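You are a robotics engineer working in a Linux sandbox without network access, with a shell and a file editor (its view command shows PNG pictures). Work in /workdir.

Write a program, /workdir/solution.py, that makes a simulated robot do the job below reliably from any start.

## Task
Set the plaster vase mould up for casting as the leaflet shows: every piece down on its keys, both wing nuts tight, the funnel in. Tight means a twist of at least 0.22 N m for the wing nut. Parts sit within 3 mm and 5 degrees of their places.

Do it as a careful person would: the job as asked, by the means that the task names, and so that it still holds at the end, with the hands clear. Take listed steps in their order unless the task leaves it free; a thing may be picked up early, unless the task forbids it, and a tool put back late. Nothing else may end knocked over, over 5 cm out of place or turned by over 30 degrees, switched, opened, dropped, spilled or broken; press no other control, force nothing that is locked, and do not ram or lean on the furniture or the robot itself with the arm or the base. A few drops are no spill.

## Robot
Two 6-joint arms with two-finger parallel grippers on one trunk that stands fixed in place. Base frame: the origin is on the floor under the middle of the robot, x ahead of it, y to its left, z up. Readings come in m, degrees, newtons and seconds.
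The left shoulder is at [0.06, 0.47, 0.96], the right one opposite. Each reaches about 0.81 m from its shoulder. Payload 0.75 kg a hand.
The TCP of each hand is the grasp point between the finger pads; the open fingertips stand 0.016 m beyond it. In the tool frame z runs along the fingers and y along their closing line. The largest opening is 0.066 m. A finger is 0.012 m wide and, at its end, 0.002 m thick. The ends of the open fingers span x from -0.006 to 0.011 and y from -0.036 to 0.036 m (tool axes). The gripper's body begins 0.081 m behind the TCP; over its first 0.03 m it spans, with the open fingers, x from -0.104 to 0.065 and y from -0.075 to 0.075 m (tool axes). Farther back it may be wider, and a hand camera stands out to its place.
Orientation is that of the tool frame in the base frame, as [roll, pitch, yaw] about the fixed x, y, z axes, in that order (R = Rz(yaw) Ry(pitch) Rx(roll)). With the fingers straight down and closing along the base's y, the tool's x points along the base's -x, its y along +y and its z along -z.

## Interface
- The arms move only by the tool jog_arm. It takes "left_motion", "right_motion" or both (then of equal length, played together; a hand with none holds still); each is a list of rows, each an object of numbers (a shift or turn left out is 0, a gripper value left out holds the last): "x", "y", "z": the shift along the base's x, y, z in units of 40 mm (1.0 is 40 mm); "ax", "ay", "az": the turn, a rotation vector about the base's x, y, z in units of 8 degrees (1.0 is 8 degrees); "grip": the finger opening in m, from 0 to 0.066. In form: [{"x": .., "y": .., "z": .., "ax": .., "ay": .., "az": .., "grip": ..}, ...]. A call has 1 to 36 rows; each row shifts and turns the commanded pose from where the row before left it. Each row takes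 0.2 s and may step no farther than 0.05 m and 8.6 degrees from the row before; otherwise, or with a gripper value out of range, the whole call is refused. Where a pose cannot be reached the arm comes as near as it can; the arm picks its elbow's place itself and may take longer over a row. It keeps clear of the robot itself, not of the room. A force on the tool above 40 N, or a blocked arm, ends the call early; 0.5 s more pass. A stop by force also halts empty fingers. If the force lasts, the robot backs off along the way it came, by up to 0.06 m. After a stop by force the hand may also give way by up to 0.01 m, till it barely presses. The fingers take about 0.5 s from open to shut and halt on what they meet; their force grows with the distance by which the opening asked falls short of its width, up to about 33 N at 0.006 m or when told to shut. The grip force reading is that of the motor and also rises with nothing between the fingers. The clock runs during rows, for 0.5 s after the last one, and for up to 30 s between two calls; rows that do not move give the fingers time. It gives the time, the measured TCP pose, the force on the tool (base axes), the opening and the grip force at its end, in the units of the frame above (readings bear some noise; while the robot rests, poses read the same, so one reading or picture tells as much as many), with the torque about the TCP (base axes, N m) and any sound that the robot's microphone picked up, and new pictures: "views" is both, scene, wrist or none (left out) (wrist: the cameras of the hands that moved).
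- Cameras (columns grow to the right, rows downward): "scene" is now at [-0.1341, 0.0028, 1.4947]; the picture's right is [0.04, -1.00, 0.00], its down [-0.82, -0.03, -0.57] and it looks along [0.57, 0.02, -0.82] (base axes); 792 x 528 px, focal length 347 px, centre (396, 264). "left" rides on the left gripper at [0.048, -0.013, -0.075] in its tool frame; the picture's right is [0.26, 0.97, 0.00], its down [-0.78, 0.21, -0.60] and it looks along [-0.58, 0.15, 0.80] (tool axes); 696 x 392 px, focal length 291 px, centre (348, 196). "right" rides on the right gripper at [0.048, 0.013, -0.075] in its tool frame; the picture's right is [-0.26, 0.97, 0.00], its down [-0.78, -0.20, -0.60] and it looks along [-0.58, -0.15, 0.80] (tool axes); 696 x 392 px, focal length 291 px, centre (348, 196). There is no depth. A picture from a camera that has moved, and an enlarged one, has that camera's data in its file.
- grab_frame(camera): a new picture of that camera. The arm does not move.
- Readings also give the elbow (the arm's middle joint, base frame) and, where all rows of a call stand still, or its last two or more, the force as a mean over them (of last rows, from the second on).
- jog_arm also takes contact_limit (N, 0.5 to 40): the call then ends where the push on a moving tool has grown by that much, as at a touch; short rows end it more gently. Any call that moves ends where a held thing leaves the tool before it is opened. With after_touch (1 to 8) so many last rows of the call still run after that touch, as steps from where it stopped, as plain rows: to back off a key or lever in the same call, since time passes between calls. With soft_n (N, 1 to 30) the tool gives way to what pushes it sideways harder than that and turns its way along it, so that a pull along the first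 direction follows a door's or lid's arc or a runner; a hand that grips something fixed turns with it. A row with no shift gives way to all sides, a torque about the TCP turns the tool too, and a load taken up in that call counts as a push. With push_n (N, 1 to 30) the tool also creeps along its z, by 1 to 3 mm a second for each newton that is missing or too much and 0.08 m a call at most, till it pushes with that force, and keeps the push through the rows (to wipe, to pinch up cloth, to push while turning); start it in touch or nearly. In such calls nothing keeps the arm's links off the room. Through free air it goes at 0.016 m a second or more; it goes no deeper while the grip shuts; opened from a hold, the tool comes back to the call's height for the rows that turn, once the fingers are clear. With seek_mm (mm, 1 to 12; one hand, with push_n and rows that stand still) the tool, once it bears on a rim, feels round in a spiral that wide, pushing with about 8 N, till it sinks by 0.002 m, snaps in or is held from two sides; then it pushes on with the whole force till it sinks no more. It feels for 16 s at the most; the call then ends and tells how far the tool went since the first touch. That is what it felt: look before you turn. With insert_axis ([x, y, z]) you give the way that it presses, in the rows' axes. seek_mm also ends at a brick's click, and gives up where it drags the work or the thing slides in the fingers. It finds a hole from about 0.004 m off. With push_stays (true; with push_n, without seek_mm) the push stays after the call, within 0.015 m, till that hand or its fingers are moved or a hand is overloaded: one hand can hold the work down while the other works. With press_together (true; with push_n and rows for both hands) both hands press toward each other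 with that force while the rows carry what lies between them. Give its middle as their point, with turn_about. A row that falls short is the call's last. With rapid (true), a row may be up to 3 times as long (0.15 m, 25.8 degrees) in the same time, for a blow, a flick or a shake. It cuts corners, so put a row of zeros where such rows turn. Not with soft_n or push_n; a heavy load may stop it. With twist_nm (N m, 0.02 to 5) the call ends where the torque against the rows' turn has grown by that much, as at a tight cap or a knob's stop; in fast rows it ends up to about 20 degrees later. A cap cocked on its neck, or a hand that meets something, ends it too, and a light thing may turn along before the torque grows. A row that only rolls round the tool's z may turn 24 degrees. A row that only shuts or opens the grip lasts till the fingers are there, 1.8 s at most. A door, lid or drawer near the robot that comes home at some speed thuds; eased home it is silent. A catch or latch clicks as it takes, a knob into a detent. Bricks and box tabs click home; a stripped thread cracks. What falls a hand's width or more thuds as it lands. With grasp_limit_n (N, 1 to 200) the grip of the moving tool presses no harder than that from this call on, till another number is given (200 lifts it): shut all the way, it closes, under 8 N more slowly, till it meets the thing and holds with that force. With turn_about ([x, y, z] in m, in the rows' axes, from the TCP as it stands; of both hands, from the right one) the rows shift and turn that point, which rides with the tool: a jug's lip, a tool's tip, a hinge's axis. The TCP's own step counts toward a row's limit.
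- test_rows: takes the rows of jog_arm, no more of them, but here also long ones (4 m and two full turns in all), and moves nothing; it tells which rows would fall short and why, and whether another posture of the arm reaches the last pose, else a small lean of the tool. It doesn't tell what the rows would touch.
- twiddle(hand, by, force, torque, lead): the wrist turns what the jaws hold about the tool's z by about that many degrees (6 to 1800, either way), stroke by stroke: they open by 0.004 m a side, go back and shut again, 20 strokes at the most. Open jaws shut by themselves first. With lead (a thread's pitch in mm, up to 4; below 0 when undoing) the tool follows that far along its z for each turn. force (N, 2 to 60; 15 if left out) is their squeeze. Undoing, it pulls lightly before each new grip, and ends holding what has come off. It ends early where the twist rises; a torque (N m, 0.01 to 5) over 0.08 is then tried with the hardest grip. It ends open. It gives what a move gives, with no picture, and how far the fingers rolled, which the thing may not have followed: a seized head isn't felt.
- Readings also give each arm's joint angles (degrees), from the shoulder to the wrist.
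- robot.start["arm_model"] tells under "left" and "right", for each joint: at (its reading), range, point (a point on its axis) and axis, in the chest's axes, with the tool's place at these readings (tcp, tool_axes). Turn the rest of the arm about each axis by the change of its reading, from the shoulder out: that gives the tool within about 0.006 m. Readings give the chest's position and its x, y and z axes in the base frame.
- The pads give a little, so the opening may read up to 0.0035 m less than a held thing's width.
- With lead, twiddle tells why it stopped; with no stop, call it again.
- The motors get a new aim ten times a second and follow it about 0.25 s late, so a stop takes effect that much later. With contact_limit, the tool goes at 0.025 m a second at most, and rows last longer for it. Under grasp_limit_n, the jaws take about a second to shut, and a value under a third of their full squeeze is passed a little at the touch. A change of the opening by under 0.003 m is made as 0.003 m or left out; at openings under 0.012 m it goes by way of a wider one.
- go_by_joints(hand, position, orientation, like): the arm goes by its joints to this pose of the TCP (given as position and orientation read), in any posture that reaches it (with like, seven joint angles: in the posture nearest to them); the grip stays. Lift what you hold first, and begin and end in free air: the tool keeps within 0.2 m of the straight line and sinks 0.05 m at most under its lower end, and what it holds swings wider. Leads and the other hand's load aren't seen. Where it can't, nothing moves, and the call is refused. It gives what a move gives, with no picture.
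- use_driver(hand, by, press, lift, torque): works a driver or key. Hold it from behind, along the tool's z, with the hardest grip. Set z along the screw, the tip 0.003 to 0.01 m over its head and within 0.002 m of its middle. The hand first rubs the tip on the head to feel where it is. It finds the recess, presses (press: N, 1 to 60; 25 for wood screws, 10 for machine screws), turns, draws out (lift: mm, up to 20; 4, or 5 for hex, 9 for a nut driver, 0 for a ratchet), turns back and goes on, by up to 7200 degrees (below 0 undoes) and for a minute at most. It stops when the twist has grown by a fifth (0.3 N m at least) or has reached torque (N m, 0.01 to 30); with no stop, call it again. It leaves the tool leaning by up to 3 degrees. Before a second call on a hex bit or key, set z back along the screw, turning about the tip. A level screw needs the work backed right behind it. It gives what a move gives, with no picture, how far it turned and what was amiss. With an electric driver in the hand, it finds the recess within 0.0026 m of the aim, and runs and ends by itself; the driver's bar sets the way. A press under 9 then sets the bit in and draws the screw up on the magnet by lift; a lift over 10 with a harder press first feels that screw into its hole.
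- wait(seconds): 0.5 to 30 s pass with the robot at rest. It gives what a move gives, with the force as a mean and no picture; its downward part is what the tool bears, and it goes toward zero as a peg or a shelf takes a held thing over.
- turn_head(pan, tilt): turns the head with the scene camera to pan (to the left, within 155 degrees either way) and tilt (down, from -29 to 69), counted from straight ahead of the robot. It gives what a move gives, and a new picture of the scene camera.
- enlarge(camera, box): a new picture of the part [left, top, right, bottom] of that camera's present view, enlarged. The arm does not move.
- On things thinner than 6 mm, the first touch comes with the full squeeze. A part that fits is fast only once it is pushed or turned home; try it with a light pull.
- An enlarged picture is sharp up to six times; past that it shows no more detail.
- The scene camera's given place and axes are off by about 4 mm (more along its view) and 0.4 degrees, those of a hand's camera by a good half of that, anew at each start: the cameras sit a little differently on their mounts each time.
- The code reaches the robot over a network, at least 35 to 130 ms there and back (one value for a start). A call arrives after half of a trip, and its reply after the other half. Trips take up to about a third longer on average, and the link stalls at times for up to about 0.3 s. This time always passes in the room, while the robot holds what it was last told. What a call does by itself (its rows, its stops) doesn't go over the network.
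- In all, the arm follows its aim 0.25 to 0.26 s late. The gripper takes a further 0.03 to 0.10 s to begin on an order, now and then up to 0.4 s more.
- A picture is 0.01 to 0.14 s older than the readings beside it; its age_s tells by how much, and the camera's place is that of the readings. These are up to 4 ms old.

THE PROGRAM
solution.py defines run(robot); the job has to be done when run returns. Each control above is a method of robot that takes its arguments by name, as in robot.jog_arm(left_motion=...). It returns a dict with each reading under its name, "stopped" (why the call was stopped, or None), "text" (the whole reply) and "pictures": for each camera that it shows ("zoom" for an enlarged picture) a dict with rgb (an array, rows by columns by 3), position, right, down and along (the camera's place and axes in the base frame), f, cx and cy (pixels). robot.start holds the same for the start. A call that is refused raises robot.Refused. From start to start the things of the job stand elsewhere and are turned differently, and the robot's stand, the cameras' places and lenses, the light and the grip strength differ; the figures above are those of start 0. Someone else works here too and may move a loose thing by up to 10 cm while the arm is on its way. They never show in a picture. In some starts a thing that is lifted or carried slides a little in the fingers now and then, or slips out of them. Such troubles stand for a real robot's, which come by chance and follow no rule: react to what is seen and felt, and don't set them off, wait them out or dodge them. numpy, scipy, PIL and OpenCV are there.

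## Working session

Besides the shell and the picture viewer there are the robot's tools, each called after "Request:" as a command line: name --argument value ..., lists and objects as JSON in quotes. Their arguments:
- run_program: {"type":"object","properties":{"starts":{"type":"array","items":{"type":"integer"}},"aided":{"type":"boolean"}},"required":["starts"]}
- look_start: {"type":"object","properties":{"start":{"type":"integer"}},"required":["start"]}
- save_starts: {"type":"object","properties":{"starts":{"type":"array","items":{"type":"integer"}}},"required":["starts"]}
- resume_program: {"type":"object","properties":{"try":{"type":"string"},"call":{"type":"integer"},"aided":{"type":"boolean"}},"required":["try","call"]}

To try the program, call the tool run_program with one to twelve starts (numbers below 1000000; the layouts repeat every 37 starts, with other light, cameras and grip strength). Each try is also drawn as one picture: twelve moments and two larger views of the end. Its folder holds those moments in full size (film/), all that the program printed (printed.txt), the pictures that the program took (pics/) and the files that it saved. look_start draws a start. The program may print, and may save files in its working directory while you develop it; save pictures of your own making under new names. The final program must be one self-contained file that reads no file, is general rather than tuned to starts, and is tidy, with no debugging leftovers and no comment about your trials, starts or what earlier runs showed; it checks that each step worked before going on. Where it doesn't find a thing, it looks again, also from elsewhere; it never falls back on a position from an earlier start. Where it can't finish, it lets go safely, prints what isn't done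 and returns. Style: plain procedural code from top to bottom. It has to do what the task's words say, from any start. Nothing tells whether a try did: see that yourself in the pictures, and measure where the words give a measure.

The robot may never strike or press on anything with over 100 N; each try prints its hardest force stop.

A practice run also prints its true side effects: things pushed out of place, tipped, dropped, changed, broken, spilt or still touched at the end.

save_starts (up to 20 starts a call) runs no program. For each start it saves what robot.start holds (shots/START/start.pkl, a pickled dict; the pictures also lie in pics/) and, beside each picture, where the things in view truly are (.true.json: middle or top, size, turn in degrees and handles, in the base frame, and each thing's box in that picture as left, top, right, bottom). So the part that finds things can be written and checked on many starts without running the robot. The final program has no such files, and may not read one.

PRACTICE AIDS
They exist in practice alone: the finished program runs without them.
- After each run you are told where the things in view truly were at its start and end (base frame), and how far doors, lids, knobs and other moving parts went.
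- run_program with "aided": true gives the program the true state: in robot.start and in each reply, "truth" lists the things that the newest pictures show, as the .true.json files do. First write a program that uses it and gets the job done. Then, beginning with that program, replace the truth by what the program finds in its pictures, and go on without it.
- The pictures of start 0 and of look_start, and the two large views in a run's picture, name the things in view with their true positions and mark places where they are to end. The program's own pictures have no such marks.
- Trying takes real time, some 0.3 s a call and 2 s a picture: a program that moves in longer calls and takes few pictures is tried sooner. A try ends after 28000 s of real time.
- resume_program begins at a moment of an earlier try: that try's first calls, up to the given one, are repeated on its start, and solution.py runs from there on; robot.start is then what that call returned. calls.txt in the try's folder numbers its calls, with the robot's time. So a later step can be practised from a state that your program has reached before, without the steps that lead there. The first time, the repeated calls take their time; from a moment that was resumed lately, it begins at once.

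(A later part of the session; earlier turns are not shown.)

View /workdir/runs/001_start0/film.png

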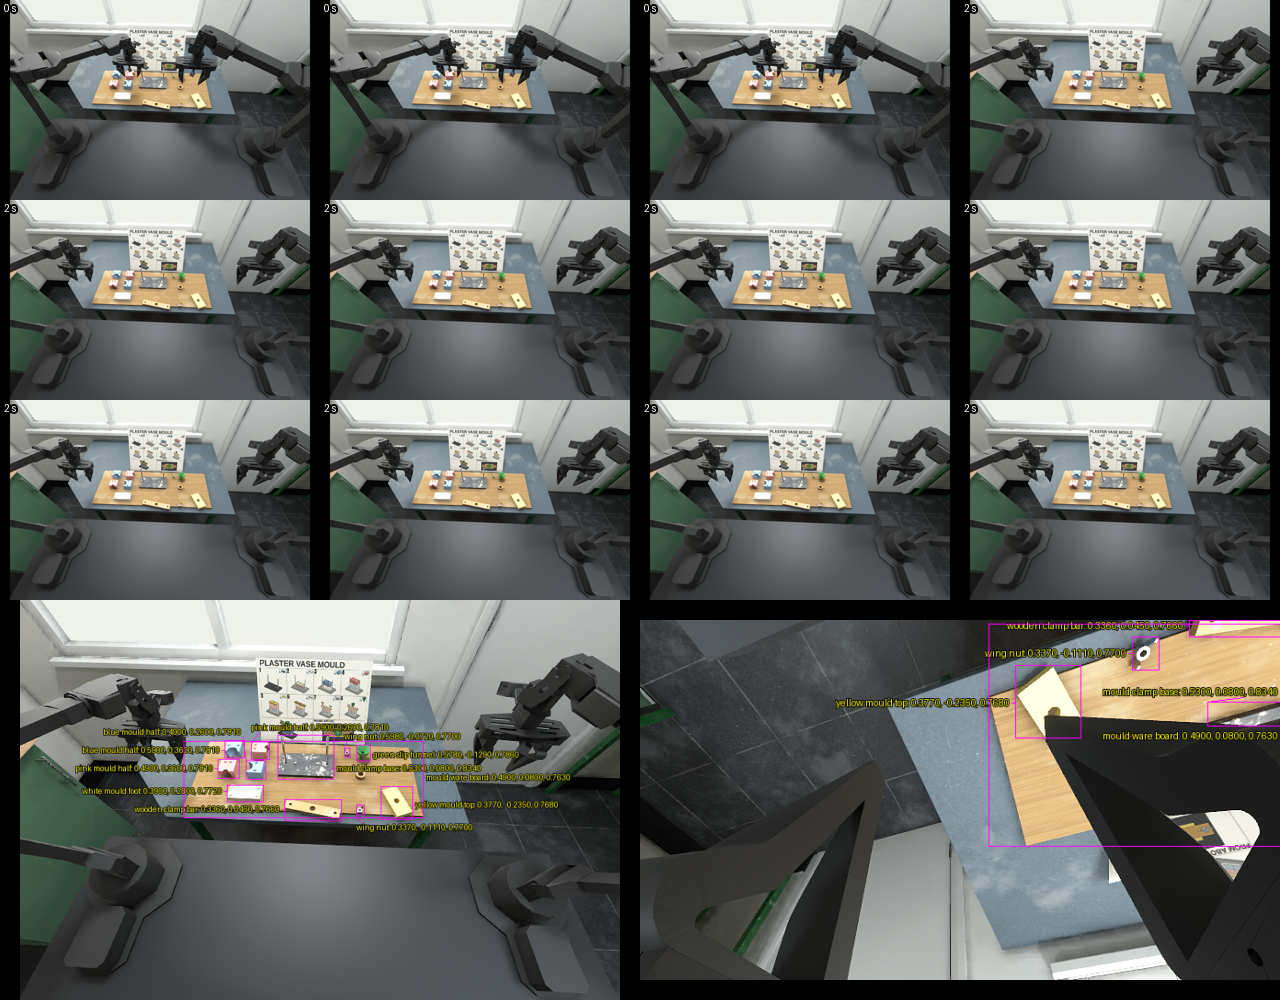

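View /workdir/runs/001_start0/pics/002_zoom.png

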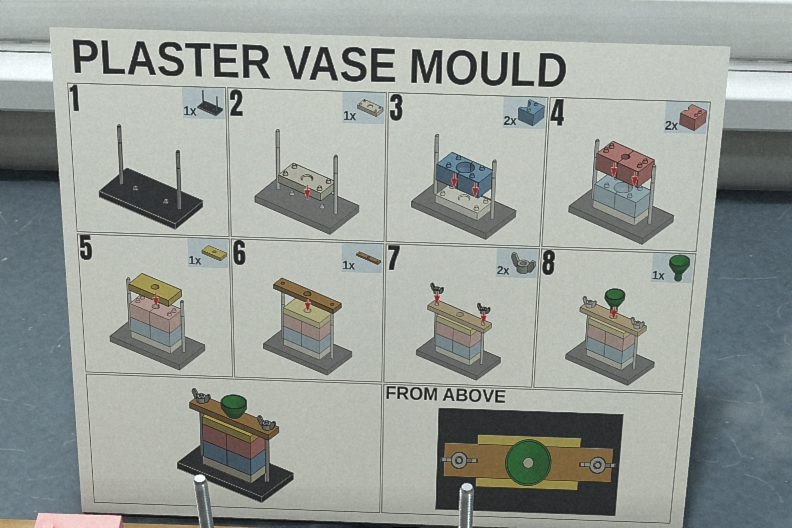

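View /workdir/runs/001_start0/pics/003_zoom.png

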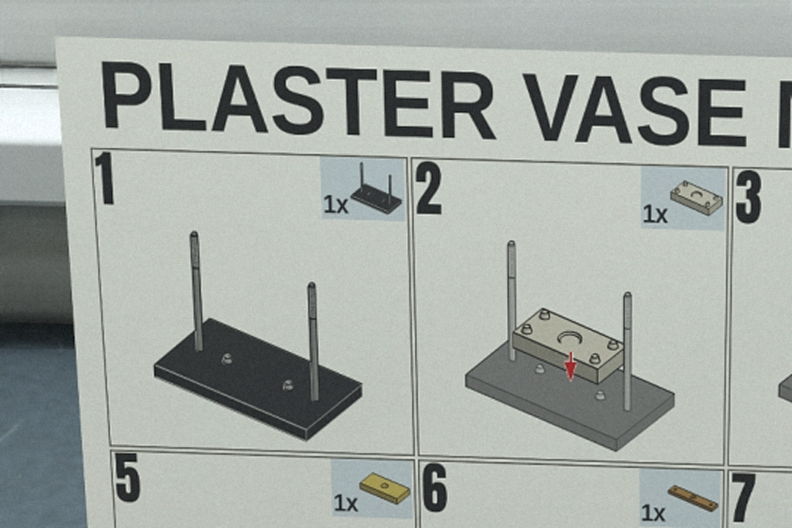

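View /workdir/runs/001_start0/pics/004_zoom.png

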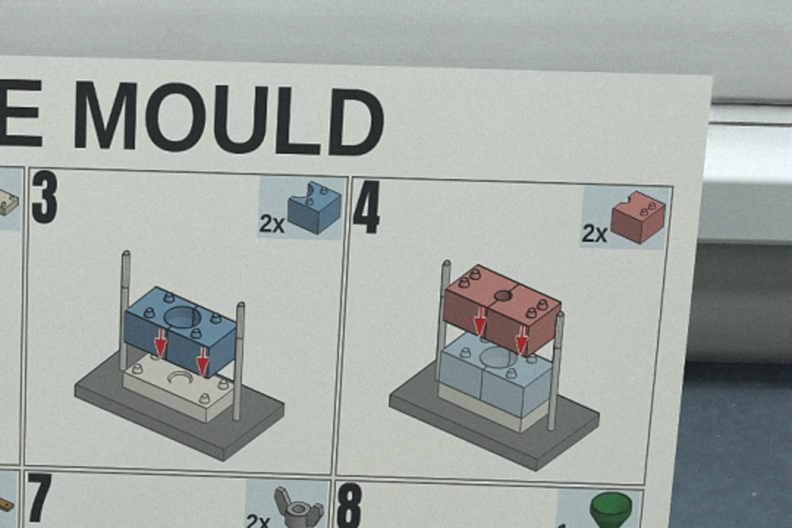

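View /workdir/runs/001_start0/pics/005_zoom.png

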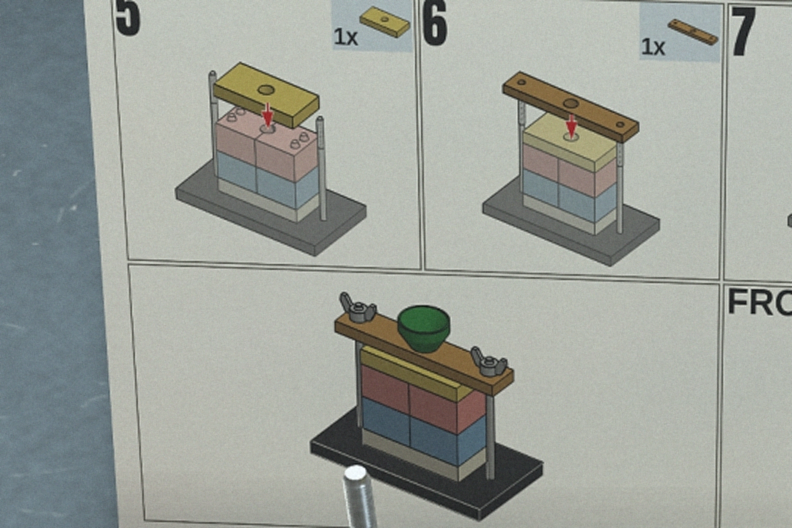

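View /workdir/runs/001_start0/pics/006_zoom.png

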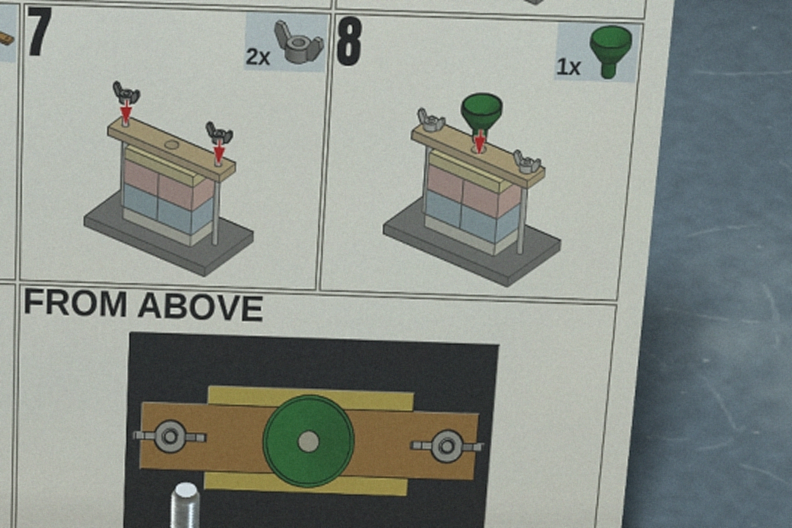

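View /workdir/runs/001_start0/pics/007_zoom.png

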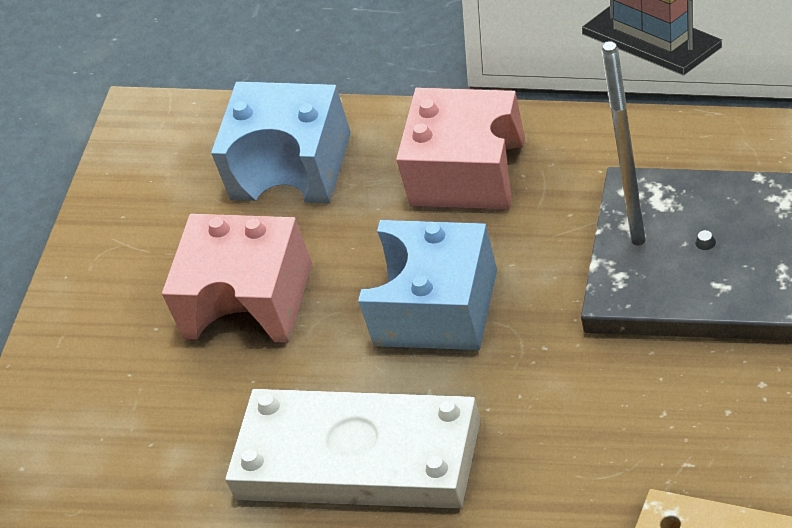

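View /workdir/runs/001_start0/pics/008_zoom.png

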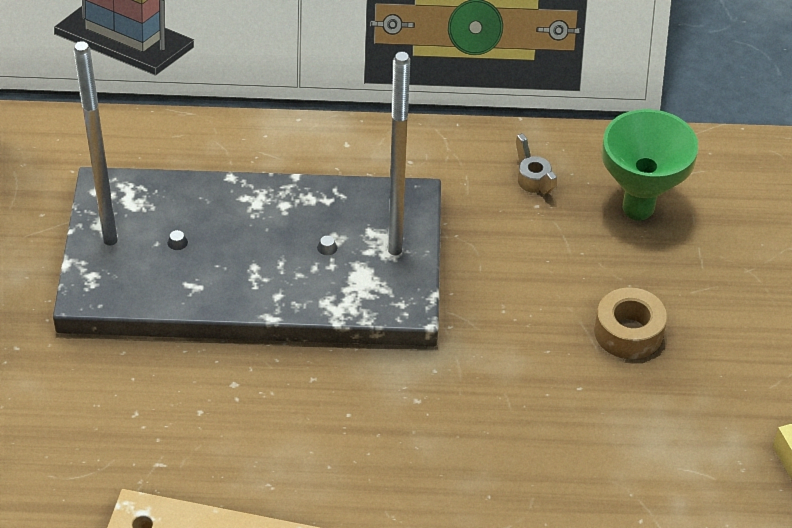

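View /workdir/runs/001_start0/pics/009_zoom.png

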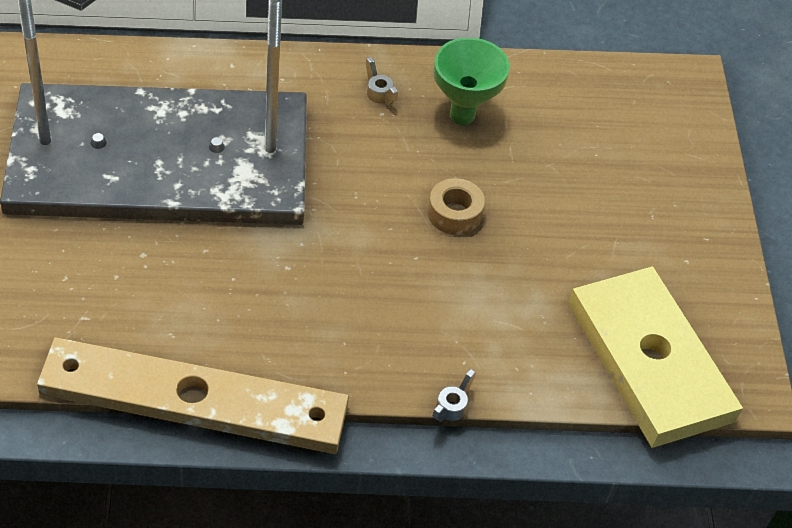

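```bash
cd /workdir; python3 - <<'E'
import json,pickle,numpy as np
from PIL import Image
ims=[]
for s in range(12):
    t=json.load(open(f'shots/{s}/pics/000_scene.true.json'))
    st=pickle.load(open(f'shots/{s}/start.pkl','rb'))
    p=st['pictures']['scene']
    print('start',s,'cam',p['position'],p['f'],st['head pan, tilt'],'chest',st['chest position'], st['left_position'],st['right_position'], st['pictures']['left']['f'])
    for th in t['things']:
        print('   ',th['name'],th['centre'],th['size'],th['yaw'],th['tilt'],th['foot_top_z'])
    ims.append(p['rgb'])
W=np.vstack([np.hstack(ims[i*2:i*2+2]) for i in range(3)])
Image.fromarray(W).save('/tmp/a.png')
W=np.vstack([np.hstack(ims[6+i*2:6+i*2+2]) for i in range(3)])
Image.fromarray(W).save('/tmp/b.png')
E
```

```text
start 0 cam [-0.1341  0.0028  1.4947] 346.6 [2.2, 54.9] chest [0.0, 0.0001, 0.96] [0.3758, 0.181, 0.9947] [0.2646, -0.1155, 1.0828] 290.9
    mould clamp base [0.53, 0.08, 0.834] [0.2, 0.11, 0.148] -90.0 0 [0.76, 0.908]
    white mould foot [0.39, 0.28, 0.772] [0.112, 0.056, 0.024] -90.0 0 [0.76, 0.783]
    blue mould half [0.49, 0.26, 0.781] [0.056, 0.056, 0.042] -90.0 0 [0.76, 0.801]
    blue mould half [0.59, 0.36, 0.781] [0.056, 0.056, 0.042] 0.0 0 [0.76, 0.801]
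    pink mould half [0.59, 0.26, 0.781] [0.056, 0.056, 0.042] 90.0 0 [0.76, 0.801]
    pink mould half [0.49, 0.36, 0.781] [0.056, 0.056, 0.042] 0.0 0 [0.76, 0.801]
    yellow mould top [0.377, -0.235, 0.768] [0.112, 0.056, 0.016] -159.0 0 [0.76, 0.776]
    wooden clamp bar [0.336, 0.045, 0.766] [0.184, 0.036, 0.012] -101.0 0 [0.76, 0.772]
    green slip funnel [0.578, -0.129, 0.786] [0.05, 0.05, 0.052] -4.0 0 [0.76, 0.812]
    wing nut [0.598, -0.072, 0.77] [0.04, 0.018, 0.02] 29.0 0 [0.76, 0.78]
    wing nut [0.337, -0.111, 0.77] [0.04, 0.018, 0.02] -37.0 0 [0.76, 0.78]
    mould ware board [0.49, 0.08, 0.763] [0.8, 0.32, 0.026] -90.0 0 [0.75, 0.776]
    mould leaflet [0.759, 0.063, 0.883] [0.42, 0.193, 0.265] -90.0 0 [0.75, 1.015]
start 1 cam [-0.1359  0.0283  1.4994] 345.5 [21.7, 51.4] chest [0.0001, 0.0, 0.9601] [0.3111, 0.1663, 1.0672] [0.34, -0.0919, 1.004] 290.9
    mould clamp base [0.526, 0.091, 0.834] [0.2, 0.11, 0.148] -90.0 0 [0.76, 0.908]
    white mould foot [0.342, 0.229, 0.772] [0.112, 0.056, 0.024] -64.0 0 [0.76, 0.783]
    blue mould half [0.485, 0.27, 0.781] [0.056, 0.056, 0.042] -90.0 0 [0.76, 0.801]
    blue mould half [0.584, 0.371, 0.781] [0.056, 0.056, 0.042] 0.0 0 [0.76, 0.801]
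    pink mould half [0.585, 0.271, 0.781] [0.056, 0.056, 0.042] 90.0 0 [0.76, 0.801]
    pink mould half [0.484, 0.37, 0.781] [0.056, 0.056, 0.042] 0.0 0 [0.76, 0.801]
    yellow mould top [0.585, -0.206, 0.768] [0.112, 0.056, 0.016] -3.0 0 [0.76, 0.776]
    wooden clamp bar [0.334, 0.017, 0.766] [0.184, 0.036, 0.012] -98.0 0 [0.76, 0.772]
    green slip funnel [0.597, -0.062, 0.786] [0.05, 0.05, 0.052] -77.0 0 [0.76, 0.812]
    wing nut [0.427, -0.095, 0.77] [0.04, 0.018, 0.02] 151.0 0 [0.76, 0.78]
    wing nut [0.473, -0.211, 0.77] [0.04, 0.018, 0.02] -8.0 0 [0.76, 0.78]
    mould ware board [0.486, 0.09, 0.763] [0.8, 0.32, 0.026] -90.0 0 [0.75, 0.776]
start 2 cam [-0.1291 -0.0073  1.5017] 403.1 [-5.3, 49.6] chest [-0.0, -0.0, 0.9598] [0.318, 0.1544, 1.0571] [0.3773, -0.1757, 0.9988] 290.9
    mould clamp base [0.53, 0.08, 0.834] [0.2, 0.11, 0.148] -90.0 0 [0.76, 0.908]
    white mould foot [0.367, 0.248, 0.772] [0.112, 0.056, 0.024] 87.0 0 [0.76, 0.783]
    blue mould half [0.49, 0.26, 0.781] [0.056, 0.056, 0.042] -90.0 0 [0.76, 0.801]
    blue mould half [0.59, 0.36, 0.781] [0.056, 0.056, 0.042] 0.0 0 [0.76, 0.801]
    pink mould half [0.59, 0.26, 0.781] [0.056, 0.056, 0.042] 90.0 0 [0.76, 0.801]
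    pink mould half [0.49, 0.36, 0.781] [0.056, 0.056, 0.042] 0.0 0 [0.76, 0.801]
    yellow mould top [0.636, -0.18, 0.768] [0.112, 0.056, 0.016] -178.0 0 [0.76, 0.776]
    wooden clamp bar [0.39, 0.08, 0.766] [0.184, 0.036, 0.012] -90.0 0 [0.76, 0.772]
    green slip funnel [0.432, -0.143, 0.786] [0.05, 0.05, 0.052] 60.0 0 [0.76, 0.812]
    wing nut [0.541, -0.215, 0.77] [0.04, 0.018, 0.02] 87.0 0 [0.76, 0.78]
    wing nut [0.441, -0.209, 0.77] [0.04, 0.018, 0.02] -148.0 0 [0.76, 0.78]
    mould ware board [0.49, 0.08, 0.763] [0.8, 0.32, 0.026] -90.0 0 [0.75, 0.776]
start 3 cam [-0.139  -0.0317  1.4974] 310.3 [-24.9, 52.9] chest [-0.0001, 0.0001, 0.9599] [0.3508, 0.0299, 0.9736] [0.3443, -0.2365, 1.0539] 290.9
    mould clamp base [0.469, -0.032, 0.834] [0.2, 0.11, 0.148] -15.0 0 [0.76, 0.908]
    white mould foot [0.324, 0.138, 0.772] [0.112, 0.056, 0.024] -90.0 0 [0.76, 0.783]
    blue mould half [0.424, 0.118, 0.781] [0.056, 0.056, 0.042] -90.0 0 [0.76, 0.801]
    blue mould half [0.523, 0.219, 0.781] [0.056, 0.056, 0.042] 0.0 0 [0.76, 0.801]
    pink mould half [0.524, 0.119, 0.781] [0.056, 0.056, 0.042] 90.0 0 [0.76, 0.801]
    pink mould half [0.423, 0.219, 0.781] [0.056, 0.056, 0.042] 0.0 0 [0.76, 0.801]
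    yellow mould top [0.521, -0.359, 0.768] [0.112, 0.056, 0.016] 134.0 0 [0.76, 0.776]
    wooden clamp bar [0.325, -0.062, 0.766] [0.184, 0.036, 0.012] -90.0 0 [0.76, 0.772]
    green slip funnel [0.339, -0.393, 0.786] [0.05, 0.05, 0.052] -174.0 0 [0.76, 0.812]
    wing nut [0.28, -0.357, 0.77] [0.04, 0.018, 0.02] -107.0 0 [0.76, 0.78]
    wing nut [0.414, -0.359, 0.77] [0.04, 0.018, 0.02] -105.0 0 [0.76, 0.78]
    mould ware board [0.425, -0.061, 0.763] [0.8, 0.32, 0.026] -90.0 0 [0.75, 0.776]
    mould leaflet [0.737, -0.021, 0.883] [0.42, 0.193, 0.265] -90.0 0 [0.75, 1.015]
start 4 cam [-0.1269  0.0024  1.5047] 362.9 [1.7, 47.4] chest [0.0001, 0.0, 0.96] [0.3677, 0.1976, 1.0131] [0.3396, -0.0932, 0.9739] 290.9
    mould clamp base [0.53, 0.08, 0.834] [0.2, 0.11, 0.148] -90.0 0 [0.76, 0.908]
    white mould foot [0.39, 0.28, 0.772] [0.112, 0.056, 0.024] -90.0 0 [0.76, 0.783]
    blue mould half [0.49, 0.26, 0.781] [0.056, 0.056, 0.042] -90.0 0 [0.76, 0.801]
    blue mould half [0.59, 0.36, 0.781] [0.056, 0.056, 0.042] 0.0 0 [0.76, 0.801]
    pink mould half [0.59, 0.26, 0.781] [0.056, 0.056, 0.042] 90.0 0 [0.76, 0.801]
    pink mould half [0.49, 0.36, 0.781] [0.056, 0.056, 0.042] 0.0 0 [0.76, 0.801]
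    yellow mould top [0.59, -0.12, 0.768] [0.112, 0.056, 0.016] -90.0 0 [0.76, 0.776]
    wooden clamp bar [0.39, 0.08, 0.766] [0.184, 0.036, 0.012] -90.0 0 [0.76, 0.772]
    green slip funnel [0.32, 0.044, 0.776] [0.05, 0.05, 0.052] 51.0 0 [0.75, 0.802]
    wing nut [0.379, -0.166, 0.77] [0.04, 0.018, 0.02] -27.0 0 [0.76, 0.78]
    wing nut [0.444, -0.227, 0.77] [0.04, 0.018, 0.02] -22.0 0 [0.76, 0.78]
    mould ware board [0.49, 0.08, 0.763] [0.8, 0.32, 0.026] -90.0 0 [0.75, 0.776]
start 5 cam [-0.1356 -0.0043  1.4931] 305.2 [-3.5, 56.2] chest [0.0, 0.0003, 0.9603] [0.3115, 0.1673, 1.0835] [0.2678, -0.1065, 1.0706] 290.9
    mould clamp base [0.434, 0.064, 0.834] [0.2, 0.11, 0.148] -90.0 0 [0.76, 0.908]
    white mould foot [0.307, 0.375, 0.772] [0.112, 0.056, 0.024] 85.0 0 [0.76, 0.783]
    blue mould half [0.428, 0.26, 0.781] [0.056, 0.056, 0.042] -90.0 0 [0.76, 0.801]
    blue mould half [0.527, 0.36, 0.781] [0.056, 0.056, 0.042] 0.0 0 [0.76, 0.801]
    pink mould half [0.528, 0.261, 0.781] [0.056, 0.056, 0.042] 90.0 0 [0.76, 0.801]
    pink mould half [0.427, 0.36, 0.781] [0.056, 0.056, 0.042] 0.0 0 [0.76, 0.801]
    yellow mould top [0.441, -0.217, 0.768] [0.112, 0.056, 0.016] 172.0 0 [0.76, 0.776]
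    wooden clamp bar [0.298, 0.108, 0.766] [0.184, 0.036, 0.012] -95.0 0 [0.76, 0.772]
    green slip funnel [0.426, -0.087, 0.786] [0.05, 0.05, 0.052] 31.0 0 [0.76, 0.812]
    wing nut [0.523, -0.074, 0.77] [0.04, 0.018, 0.02] 145.0 0 [0.76, 0.78]
    wing nut [0.337, -0.057, 0.77] [0.04, 0.018, 0.02] 149.0 0 [0.76, 0.78]
    mould ware board [0.428, 0.08, 0.763] [0.8, 0.32, 0.026] -90.0 0 [0.75, 0.776]
start 6 cam [-0.1294  0.0046  1.5011] 345.9 [3.4, 50.1] chest [0.0, 0.0, 0.9601] [0.3639, 0.2049, 1.0223] [0.335, -0.1074, 1.0189] 290.9
    mould clamp base [0.515, 0.108, 0.834] [0.2, 0.11, 0.148] -90.0 0 [0.76, 0.908]
    white mould foot [0.335, 0.276, 0.772] [0.112, 0.056, 0.024] -62.0 0 [0.76, 0.783]
    blue mould half [0.476, 0.289, 0.781] [0.056, 0.056, 0.042] -90.0 0 [0.76, 0.801]
    blue mould half [0.577, 0.388, 0.781] [0.056, 0.056, 0.042] 0.0 0 [0.76, 0.801]
    pink mould half [0.576, 0.288, 0.781] [0.056, 0.056, 0.042] 90.0 0 [0.76, 0.801]
    pink mould half [0.477, 0.389, 0.781] [0.056, 0.056, 0.042] 0.0 0 [0.76, 0.801]
    yellow mould top [0.558, -0.194, 0.768] [0.112, 0.056, 0.016] 13.0 0 [0.76, 0.776]
    wooden clamp bar [0.422, -0.097, 0.766] [0.184, 0.036, 0.012] 87.0 0 [0.76, 0.772]
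    green slip funnel [0.317, -0.085, 0.786] [0.05, 0.05, 0.052] 75.0 0 [0.76, 0.812]
    wing nut [0.343, -0.198, 0.77] [0.04, 0.018, 0.02] -158.0 0 [0.76, 0.78]
    wing nut [0.372, 0.017, 0.77] [0.04, 0.018, 0.02] 108.0 0 [0.76, 0.78]
    mould ware board [0.475, 0.109, 0.763] [0.8, 0.32, 0.026] -90.0 0 [0.75, 0.776]
    mould leaflet [0.779, 0.169, 0.883] [0.42, 0.193, 0.265] -92.0 0 [0.75, 1.015]
start 7 cam [-0.1294  0.0144  1.5028] 321.6 [10.5, 48.8] chest [0.0002, -0.0001, 0.9601] [0.3484, 0.0499, 0.9732] [0.3887, -0.281, 1.0804] 290.9
    mould clamp base [0.475, -0.056, 0.834] [0.2, 0.11, 0.148] -90.0 0 [0.76, 0.908]
    white mould foot [0.328, 0.191, 0.772] [0.112, 0.056, 0.024] 89.0 0 [0.76, 0.783]
    blue mould half [0.434, 0.123, 0.781] [0.056, 0.056, 0.042] -90.0 0 [0.76, 0.801]
    blue mould half [0.534, 0.224, 0.781] [0.056, 0.056, 0.042] 0.0 0 [0.76, 0.801]
    pink mould half [0.534, 0.124, 0.781] [0.056, 0.056, 0.042] 90.0 0 [0.76, 0.801]
    pink mould half [0.434, 0.223, 0.781] [0.056, 0.056, 0.042] 0.0 0 [0.76, 0.801]
    yellow mould top [0.56, -0.336, 0.768] [0.112, 0.056, 0.016] 86.0 0 [0.76, 0.776]
    wooden clamp bar [0.335, -0.033, 0.766] [0.184, 0.036, 0.012] 121.0 0 [0.76, 0.772]
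    green slip funnel [0.446, -0.316, 0.786] [0.05, 0.05, 0.052] -14.0 0 [0.76, 0.812]
    wing nut [0.572, -0.162, 0.77] [0.04, 0.018, 0.02] 129.0 0 [0.76, 0.78]
    wing nut [0.569, -0.091, 0.77] [0.04, 0.018, 0.02] -157.0 0 [0.76, 0.78]
    mould ware board [0.435, -0.057, 0.763] [0.8, 0.32, 0.026] -90.0 0 [0.75, 0.776]
    mould leaflet [0.72, -0.057, 0.883] [0.42, 0.193, 0.265] -93.0 0 [0.75, 1.015]
start 8 cam [-1.3430e-01 -9.0000e-04  1.4945e+00] 312.4 [-0.7, 55.1] chest [0.0001, -0.0, 0.9599] [0.3319, 0.1205, 1.0351] [0.3561, -0.2172, 1.0528] 290.9
    mould clamp base [0.478, 0.008, 0.834] [0.2, 0.11, 0.148] 96.0 0 [0.76, 0.908]
    white mould foot [0.358, 0.321, 0.772] [0.112, 0.056, 0.024] 158.0 0 [0.76, 0.783]
    blue mould half [0.485, 0.201, 0.781] [0.056, 0.056, 0.042] -91.0 0 [0.76, 0.801]
    blue mould half [0.587, 0.299, 0.781] [0.056, 0.056, 0.042] -1.0 0 [0.76, 0.801]
    pink mould half [0.585, 0.199, 0.781] [0.056, 0.056, 0.042] 89.0 0 [0.76, 0.801]
    pink mould half [0.487, 0.301, 0.781] [0.056, 0.056, 0.042] -1.0 0 [0.76, 0.801]
    yellow mould top [0.576, -0.181, 0.768] [0.112, 0.056, 0.016] -91.0 0 [0.76, 0.776]
    wooden clamp bar [0.357, 0.104, 0.766] [0.184, 0.036, 0.012] -95.0 0 [0.76, 0.772]
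    green slip funnel [0.411, -0.147, 0.786] [0.05, 0.05, 0.052] 34.0 0 [0.76, 0.812]
    wing nut [0.322, -0.236, 0.77] [0.04, 0.018, 0.02] 120.0 0 [0.76, 0.78]
    wing nut [0.495, -0.251, 0.77] [0.04, 0.018, 0.02] -13.0 0 [0.76, 0.78]
    mould ware board [0.48, 0.021, 0.763] [0.8, 0.32, 0.026] -91.0 0 [0.75, 0.776]
start 9 cam [-0.1298 -0.0063  1.4988] 377.2 [-4.7, 51.1] chest [-0.0, -0.0, 0.96] [0.3448, 0.072, 1.0103] [0.4556, -0.3908, 1.0038] 290.9
    mould clamp base [0.48, -0.07, 0.834] [0.2, 0.11, 0.148] -90.0 0 [0.76, 0.908]
    white mould foot [0.322, 0.141, 0.772] [0.112, 0.056, 0.024] 101.0 0 [0.76, 0.783]
    blue mould half [0.44, 0.11, 0.781] [0.056, 0.056, 0.042] -90.0 0 [0.76, 0.801]
    blue mould half [0.54, 0.21, 0.781] [0.056, 0.056, 0.042] 0.0 0 [0.76, 0.801]
    pink mould half [0.54, 0.11, 0.781] [0.056, 0.056, 0.042] 90.0 0 [0.76, 0.801]
    pink mould half [0.44, 0.21, 0.781] [0.056, 0.056, 0.042] 0.0 0 [0.76, 0.801]
    yellow mould top [0.342, -0.393, 0.768] [0.112, 0.056, 0.016] -172.0 0 [0.76, 0.776]
    wooden clamp bar [0.328, -0.058, 0.766] [0.184, 0.036, 0.012] -56.0 0 [0.76, 0.772]
    green slip funnel [0.453, -0.394, 0.786] [0.05, 0.05, 0.052] -163.0 0 [0.76, 0.812]
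    wing nut [0.296, -0.321, 0.77] [0.04, 0.018, 0.02] -41.0 0 [0.76, 0.78]
    wing nut [0.385, -0.213, 0.77] [0.04, 0.018, 0.02] -164.0 0 [0.76, 0.78]
    mould ware board [0.44, -0.07, 0.763] [0.8, 0.32, 0.026] -90.0 0 [0.75, 0.776]
    mould leaflet [0.737, -0.03, 0.883] [0.42, 0.193, 0.265] -94.0 0 [0.75, 1.015]
start 10 cam [-0.1346  0.0081  1.4946] 409.1 [6.4, 55.0] chest [-0.0001, -0.0002, 0.9599] [0.3265, 0.1338, 1.0168] [0.2621, -0.1212, 1.0675] 290.9
    mould clamp base [0.471, 0.04, 0.834] [0.2, 0.11, 0.148] -90.0 0 [0.76, 0.908]
    white mould foot [0.286, 0.264, 0.772] [0.112, 0.056, 0.024] 78.0 0 [0.76, 0.783]
    blue mould half [0.429, 0.219, 0.781] [0.056, 0.056, 0.042] -90.0 0 [0.76, 0.801]
    blue mould half [0.529, 0.32, 0.781] [0.056, 0.056, 0.042] 0.0 0 [0.76, 0.801]
    pink mould half [0.529, 0.22, 0.781] [0.056, 0.056, 0.042] 90.0 0 [0.76, 0.801]
    pink mould half [0.429, 0.319, 0.781] [0.056, 0.056, 0.042] 0.0 0 [0.76, 0.801]
    yellow mould top [0.521, -0.258, 0.768] [0.112, 0.056, 0.016] -103.0 0 [0.76, 0.776]
    wooden clamp bar [0.358, 0.055, 0.766] [0.184, 0.036, 0.012] 89.0 0 [0.76, 0.772]
    green slip funnel [0.605, -0.228, 0.776] [0.05, 0.05, 0.052] 18.0 0 [0.75, 0.802]
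    wing nut [0.291, 0.054, 0.77] [0.04, 0.018, 0.02] 160.0 0 [0.76, 0.78]
    wing nut [0.289, -0.138, 0.77] [0.04, 0.018, 0.02] 110.0 0 [0.76, 0.78]
    mould ware board [0.431, 0.039, 0.763] [0.8, 0.32, 0.026] -90.0 0 [0.75, 0.776]
    mould leaflet [0.715, 0.046, 0.883] [0.42, 0.193, 0.265] -88.0 0 [0.75, 1.015]
start 11 cam [-0.1308  0.0068  1.4995] 377.6 [5.2, 51.3] chest [0.0, -0.0, 0.9603] [0.3588, 0.2141, 1.0606] [0.3199, -0.1485, 1.0403] 290.9
    mould clamp base [0.526, 0.096, 0.834] [0.2, 0.11, 0.148] -90.0 0 [0.76, 0.908]
    white mould foot [0.389, 0.427, 0.772] [0.112, 0.056, 0.024] -94.0 0 [0.76, 0.783]
    blue mould half [0.487, 0.276, 0.781] [0.056, 0.056, 0.042] -90.0 0 [0.76, 0.801]
    blue mould half [0.588, 0.376, 0.781] [0.056, 0.056, 0.042] 0.0 0 [0.76, 0.801]
    pink mould half [0.587, 0.276, 0.781] [0.056, 0.056, 0.042] 90.0 0 [0.76, 0.801]
    pink mould half [0.488, 0.376, 0.781] [0.056, 0.056, 0.042] 0.0 0 [0.76, 0.801]
    yellow mould top [0.349, -0.223, 0.768] [0.112, 0.056, 0.016] -66.0 0 [0.76, 0.776]
    wooden clamp bar [0.386, 0.097, 0.766] [0.184, 0.036, 0.012] -90.0 0 [0.76, 0.772]
    green slip funnel [0.467, -0.077, 0.786] [0.05, 0.05, 0.052] 134.0 0 [0.76, 0.812]
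    wing nut [0.538, -0.183, 0.77] [0.04, 0.018, 0.02] -179.0 0 [0.76, 0.78]
    wing nut [0.466, -0.215, 0.77] [0.04, 0.018, 0.02] 170.0 0 [0.76, 0.78]
    mould ware board [0.486, 0.096, 0.763] [0.8, 0.32, 0.026] -90.0 0 [0.75, 0.776]
```

View /tmp/a.png

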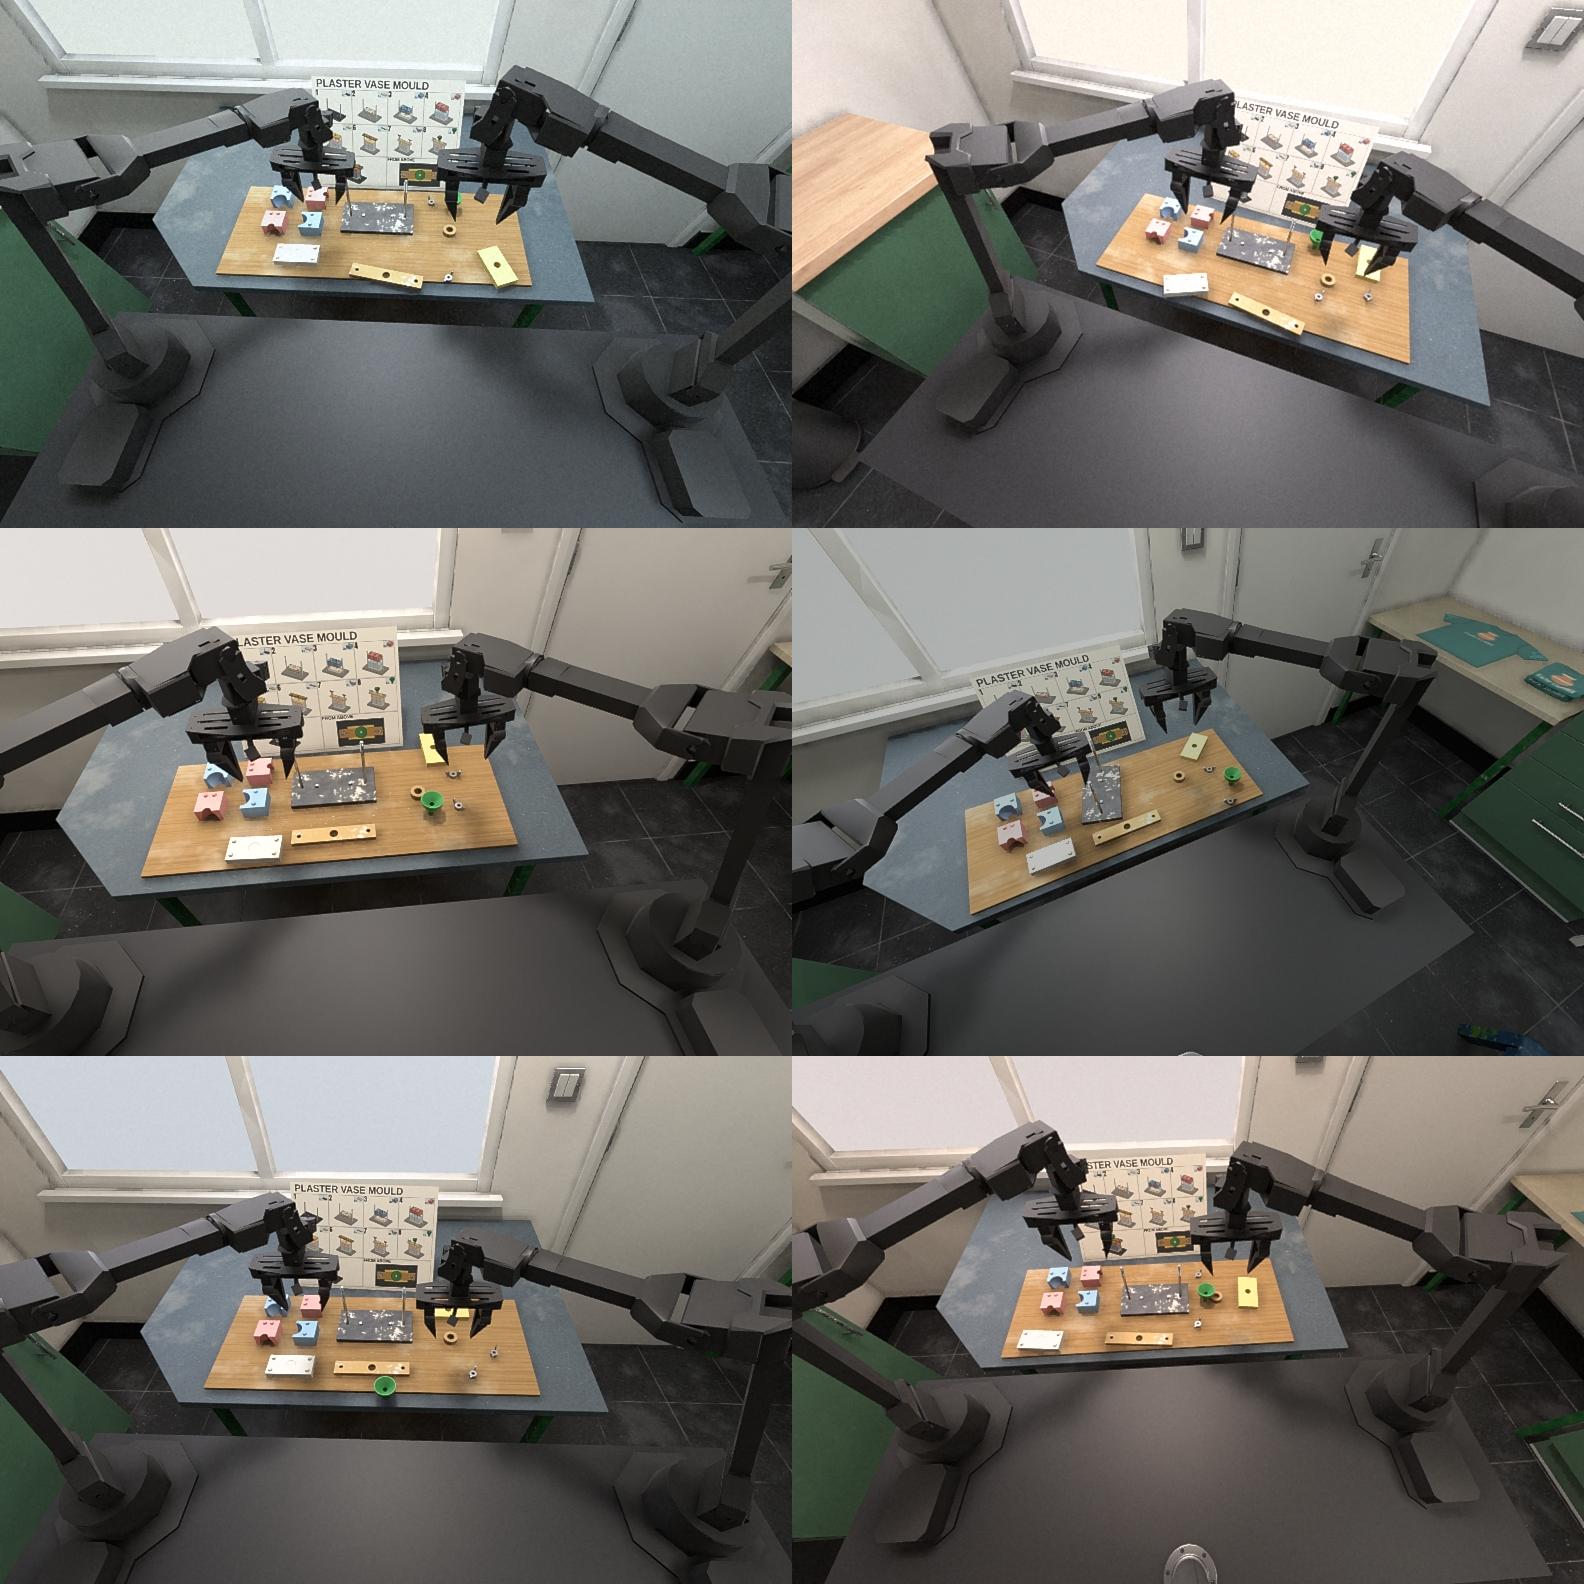

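View /tmp/b.png

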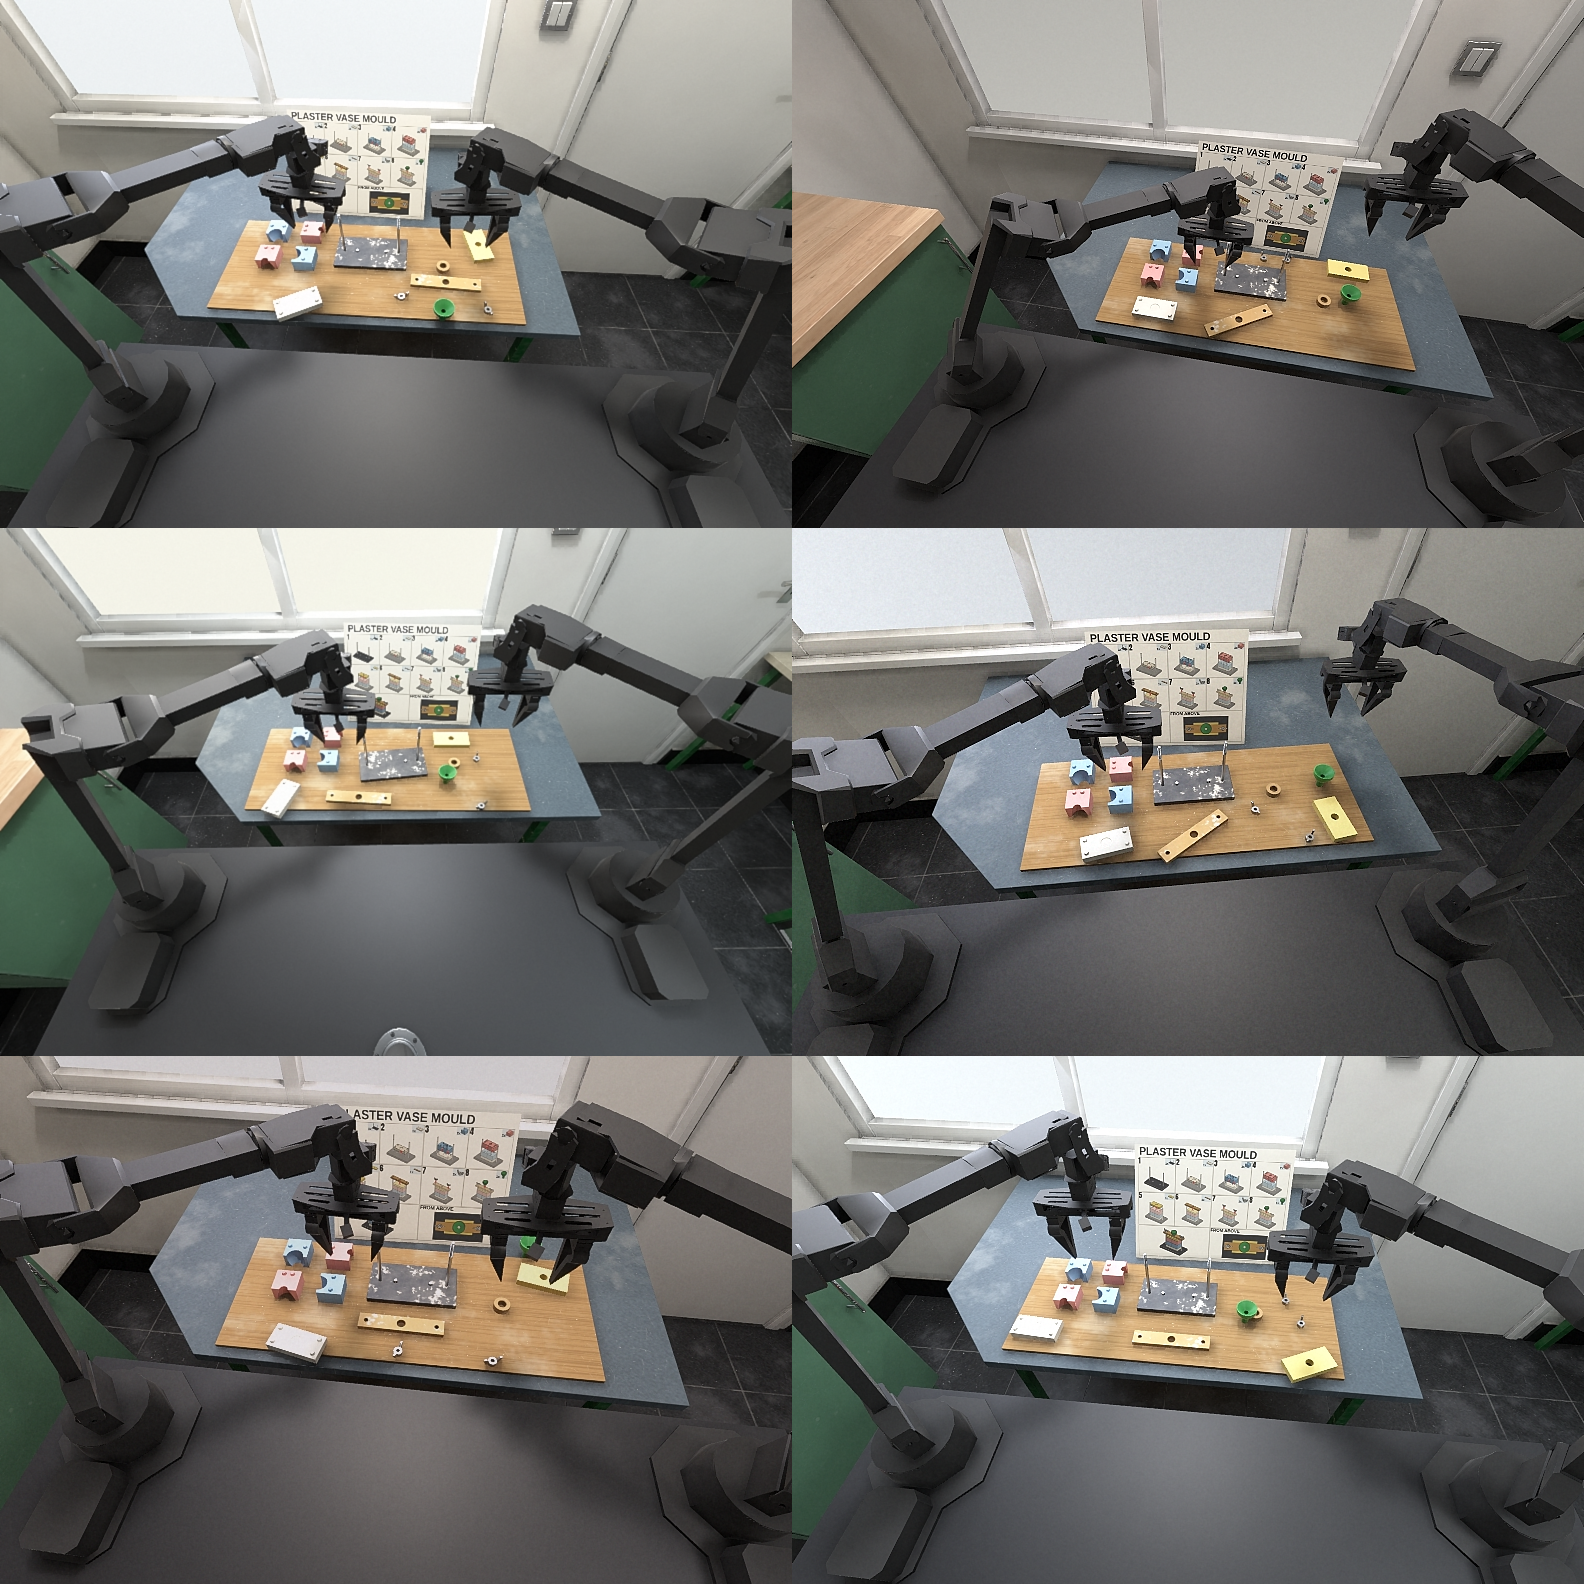

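```bash
cd /workdir; cat > solution.py <<'E'
import numpy as np, pickle
from scipy.spatial.transform import Rotation as Ro
def R_of(o): return Ro.from_euler('xyz',o,degrees=True).as_matrix()
def down(yaw): return Ro.from_euler('z',yaw,degrees=True).as_matrix()@np.diag([-1.,1,-1])
def run(robot):
    st=robot.start
    cmd={h:[np.array(st[h+'_position']),R_of(st[h+'_orientation'])] for h in('left','right')}
    def go(h,p,R,views='none',grip=None):
        p0,R0=cmd[h]; d=np.array(p)-p0; w=Ro.from_matrix(R@R0.T).as_rotvec(degrees=True)
        n=int(max(2,np.ceil(np.linalg.norm(d)/0.03),np.ceil(np.linalg.norm(w)/8)))
        row=dict(zip(['x','y','z','ax','ay','az'],map(float,list(d/n/0.04)+list(w/n/8))))
        if grip is not None: row['grip']=grip
        r=robot.jog_arm(**{h+'_motion':[row]*n},views=views)
        cmd[h]=[np.array(p),R]
        print(h,p,r[h+'_position'],r[h+'_orientation'],r[h+'_joint angles'],r['stopped'],r[h+'_ft_force'])
        return r
    def zoom(p,half):
        c=st['pictures']['scene']; d=np.array(p)-np.array(c['position'])
        z=d@np.array(c['along']); u=c['cx']+c['f']*(d@np.array(c['right']))/z; v=c['cy']+c['f']*(d@np.array(c['down']))/z
        hw=c['f']*half/z
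        return robot.enlarge(camera='scene',box=[int(u-1.5*hw),int(v-hw),int(u+1.5*hw),int(v+hw)])
    go('right',[0.3,-0.35,1.05],down(0))
    go('left',[0.4,0.1,1.0],down(0))
    zoom([0.4,0.1,1.08],0.14)
    go('left',[0.4,0.1,1.0],down(-90))
    zoom([0.4,0.1,1.08],0.14)
    # side view from the other hand
    Rr=Ro.from_euler('x',50,degrees=True).as_matrix()@down(90)
    go('right',[0.4,-0.17,1.05],Rr,views='both')
    go('left',[0.4,0.1,1.0],down(0),views='none')
    robot.grab_frame(camera='right')
    go('left',[0.4,0.1,1.0],down(90),views='none')
    robot.grab_frame(camera='right')
    zoom([0.4,0.1,1.08],0.14)
    zoom([0.4,-0.2,1.08],0.14)
E
```

```text
(no output)
```

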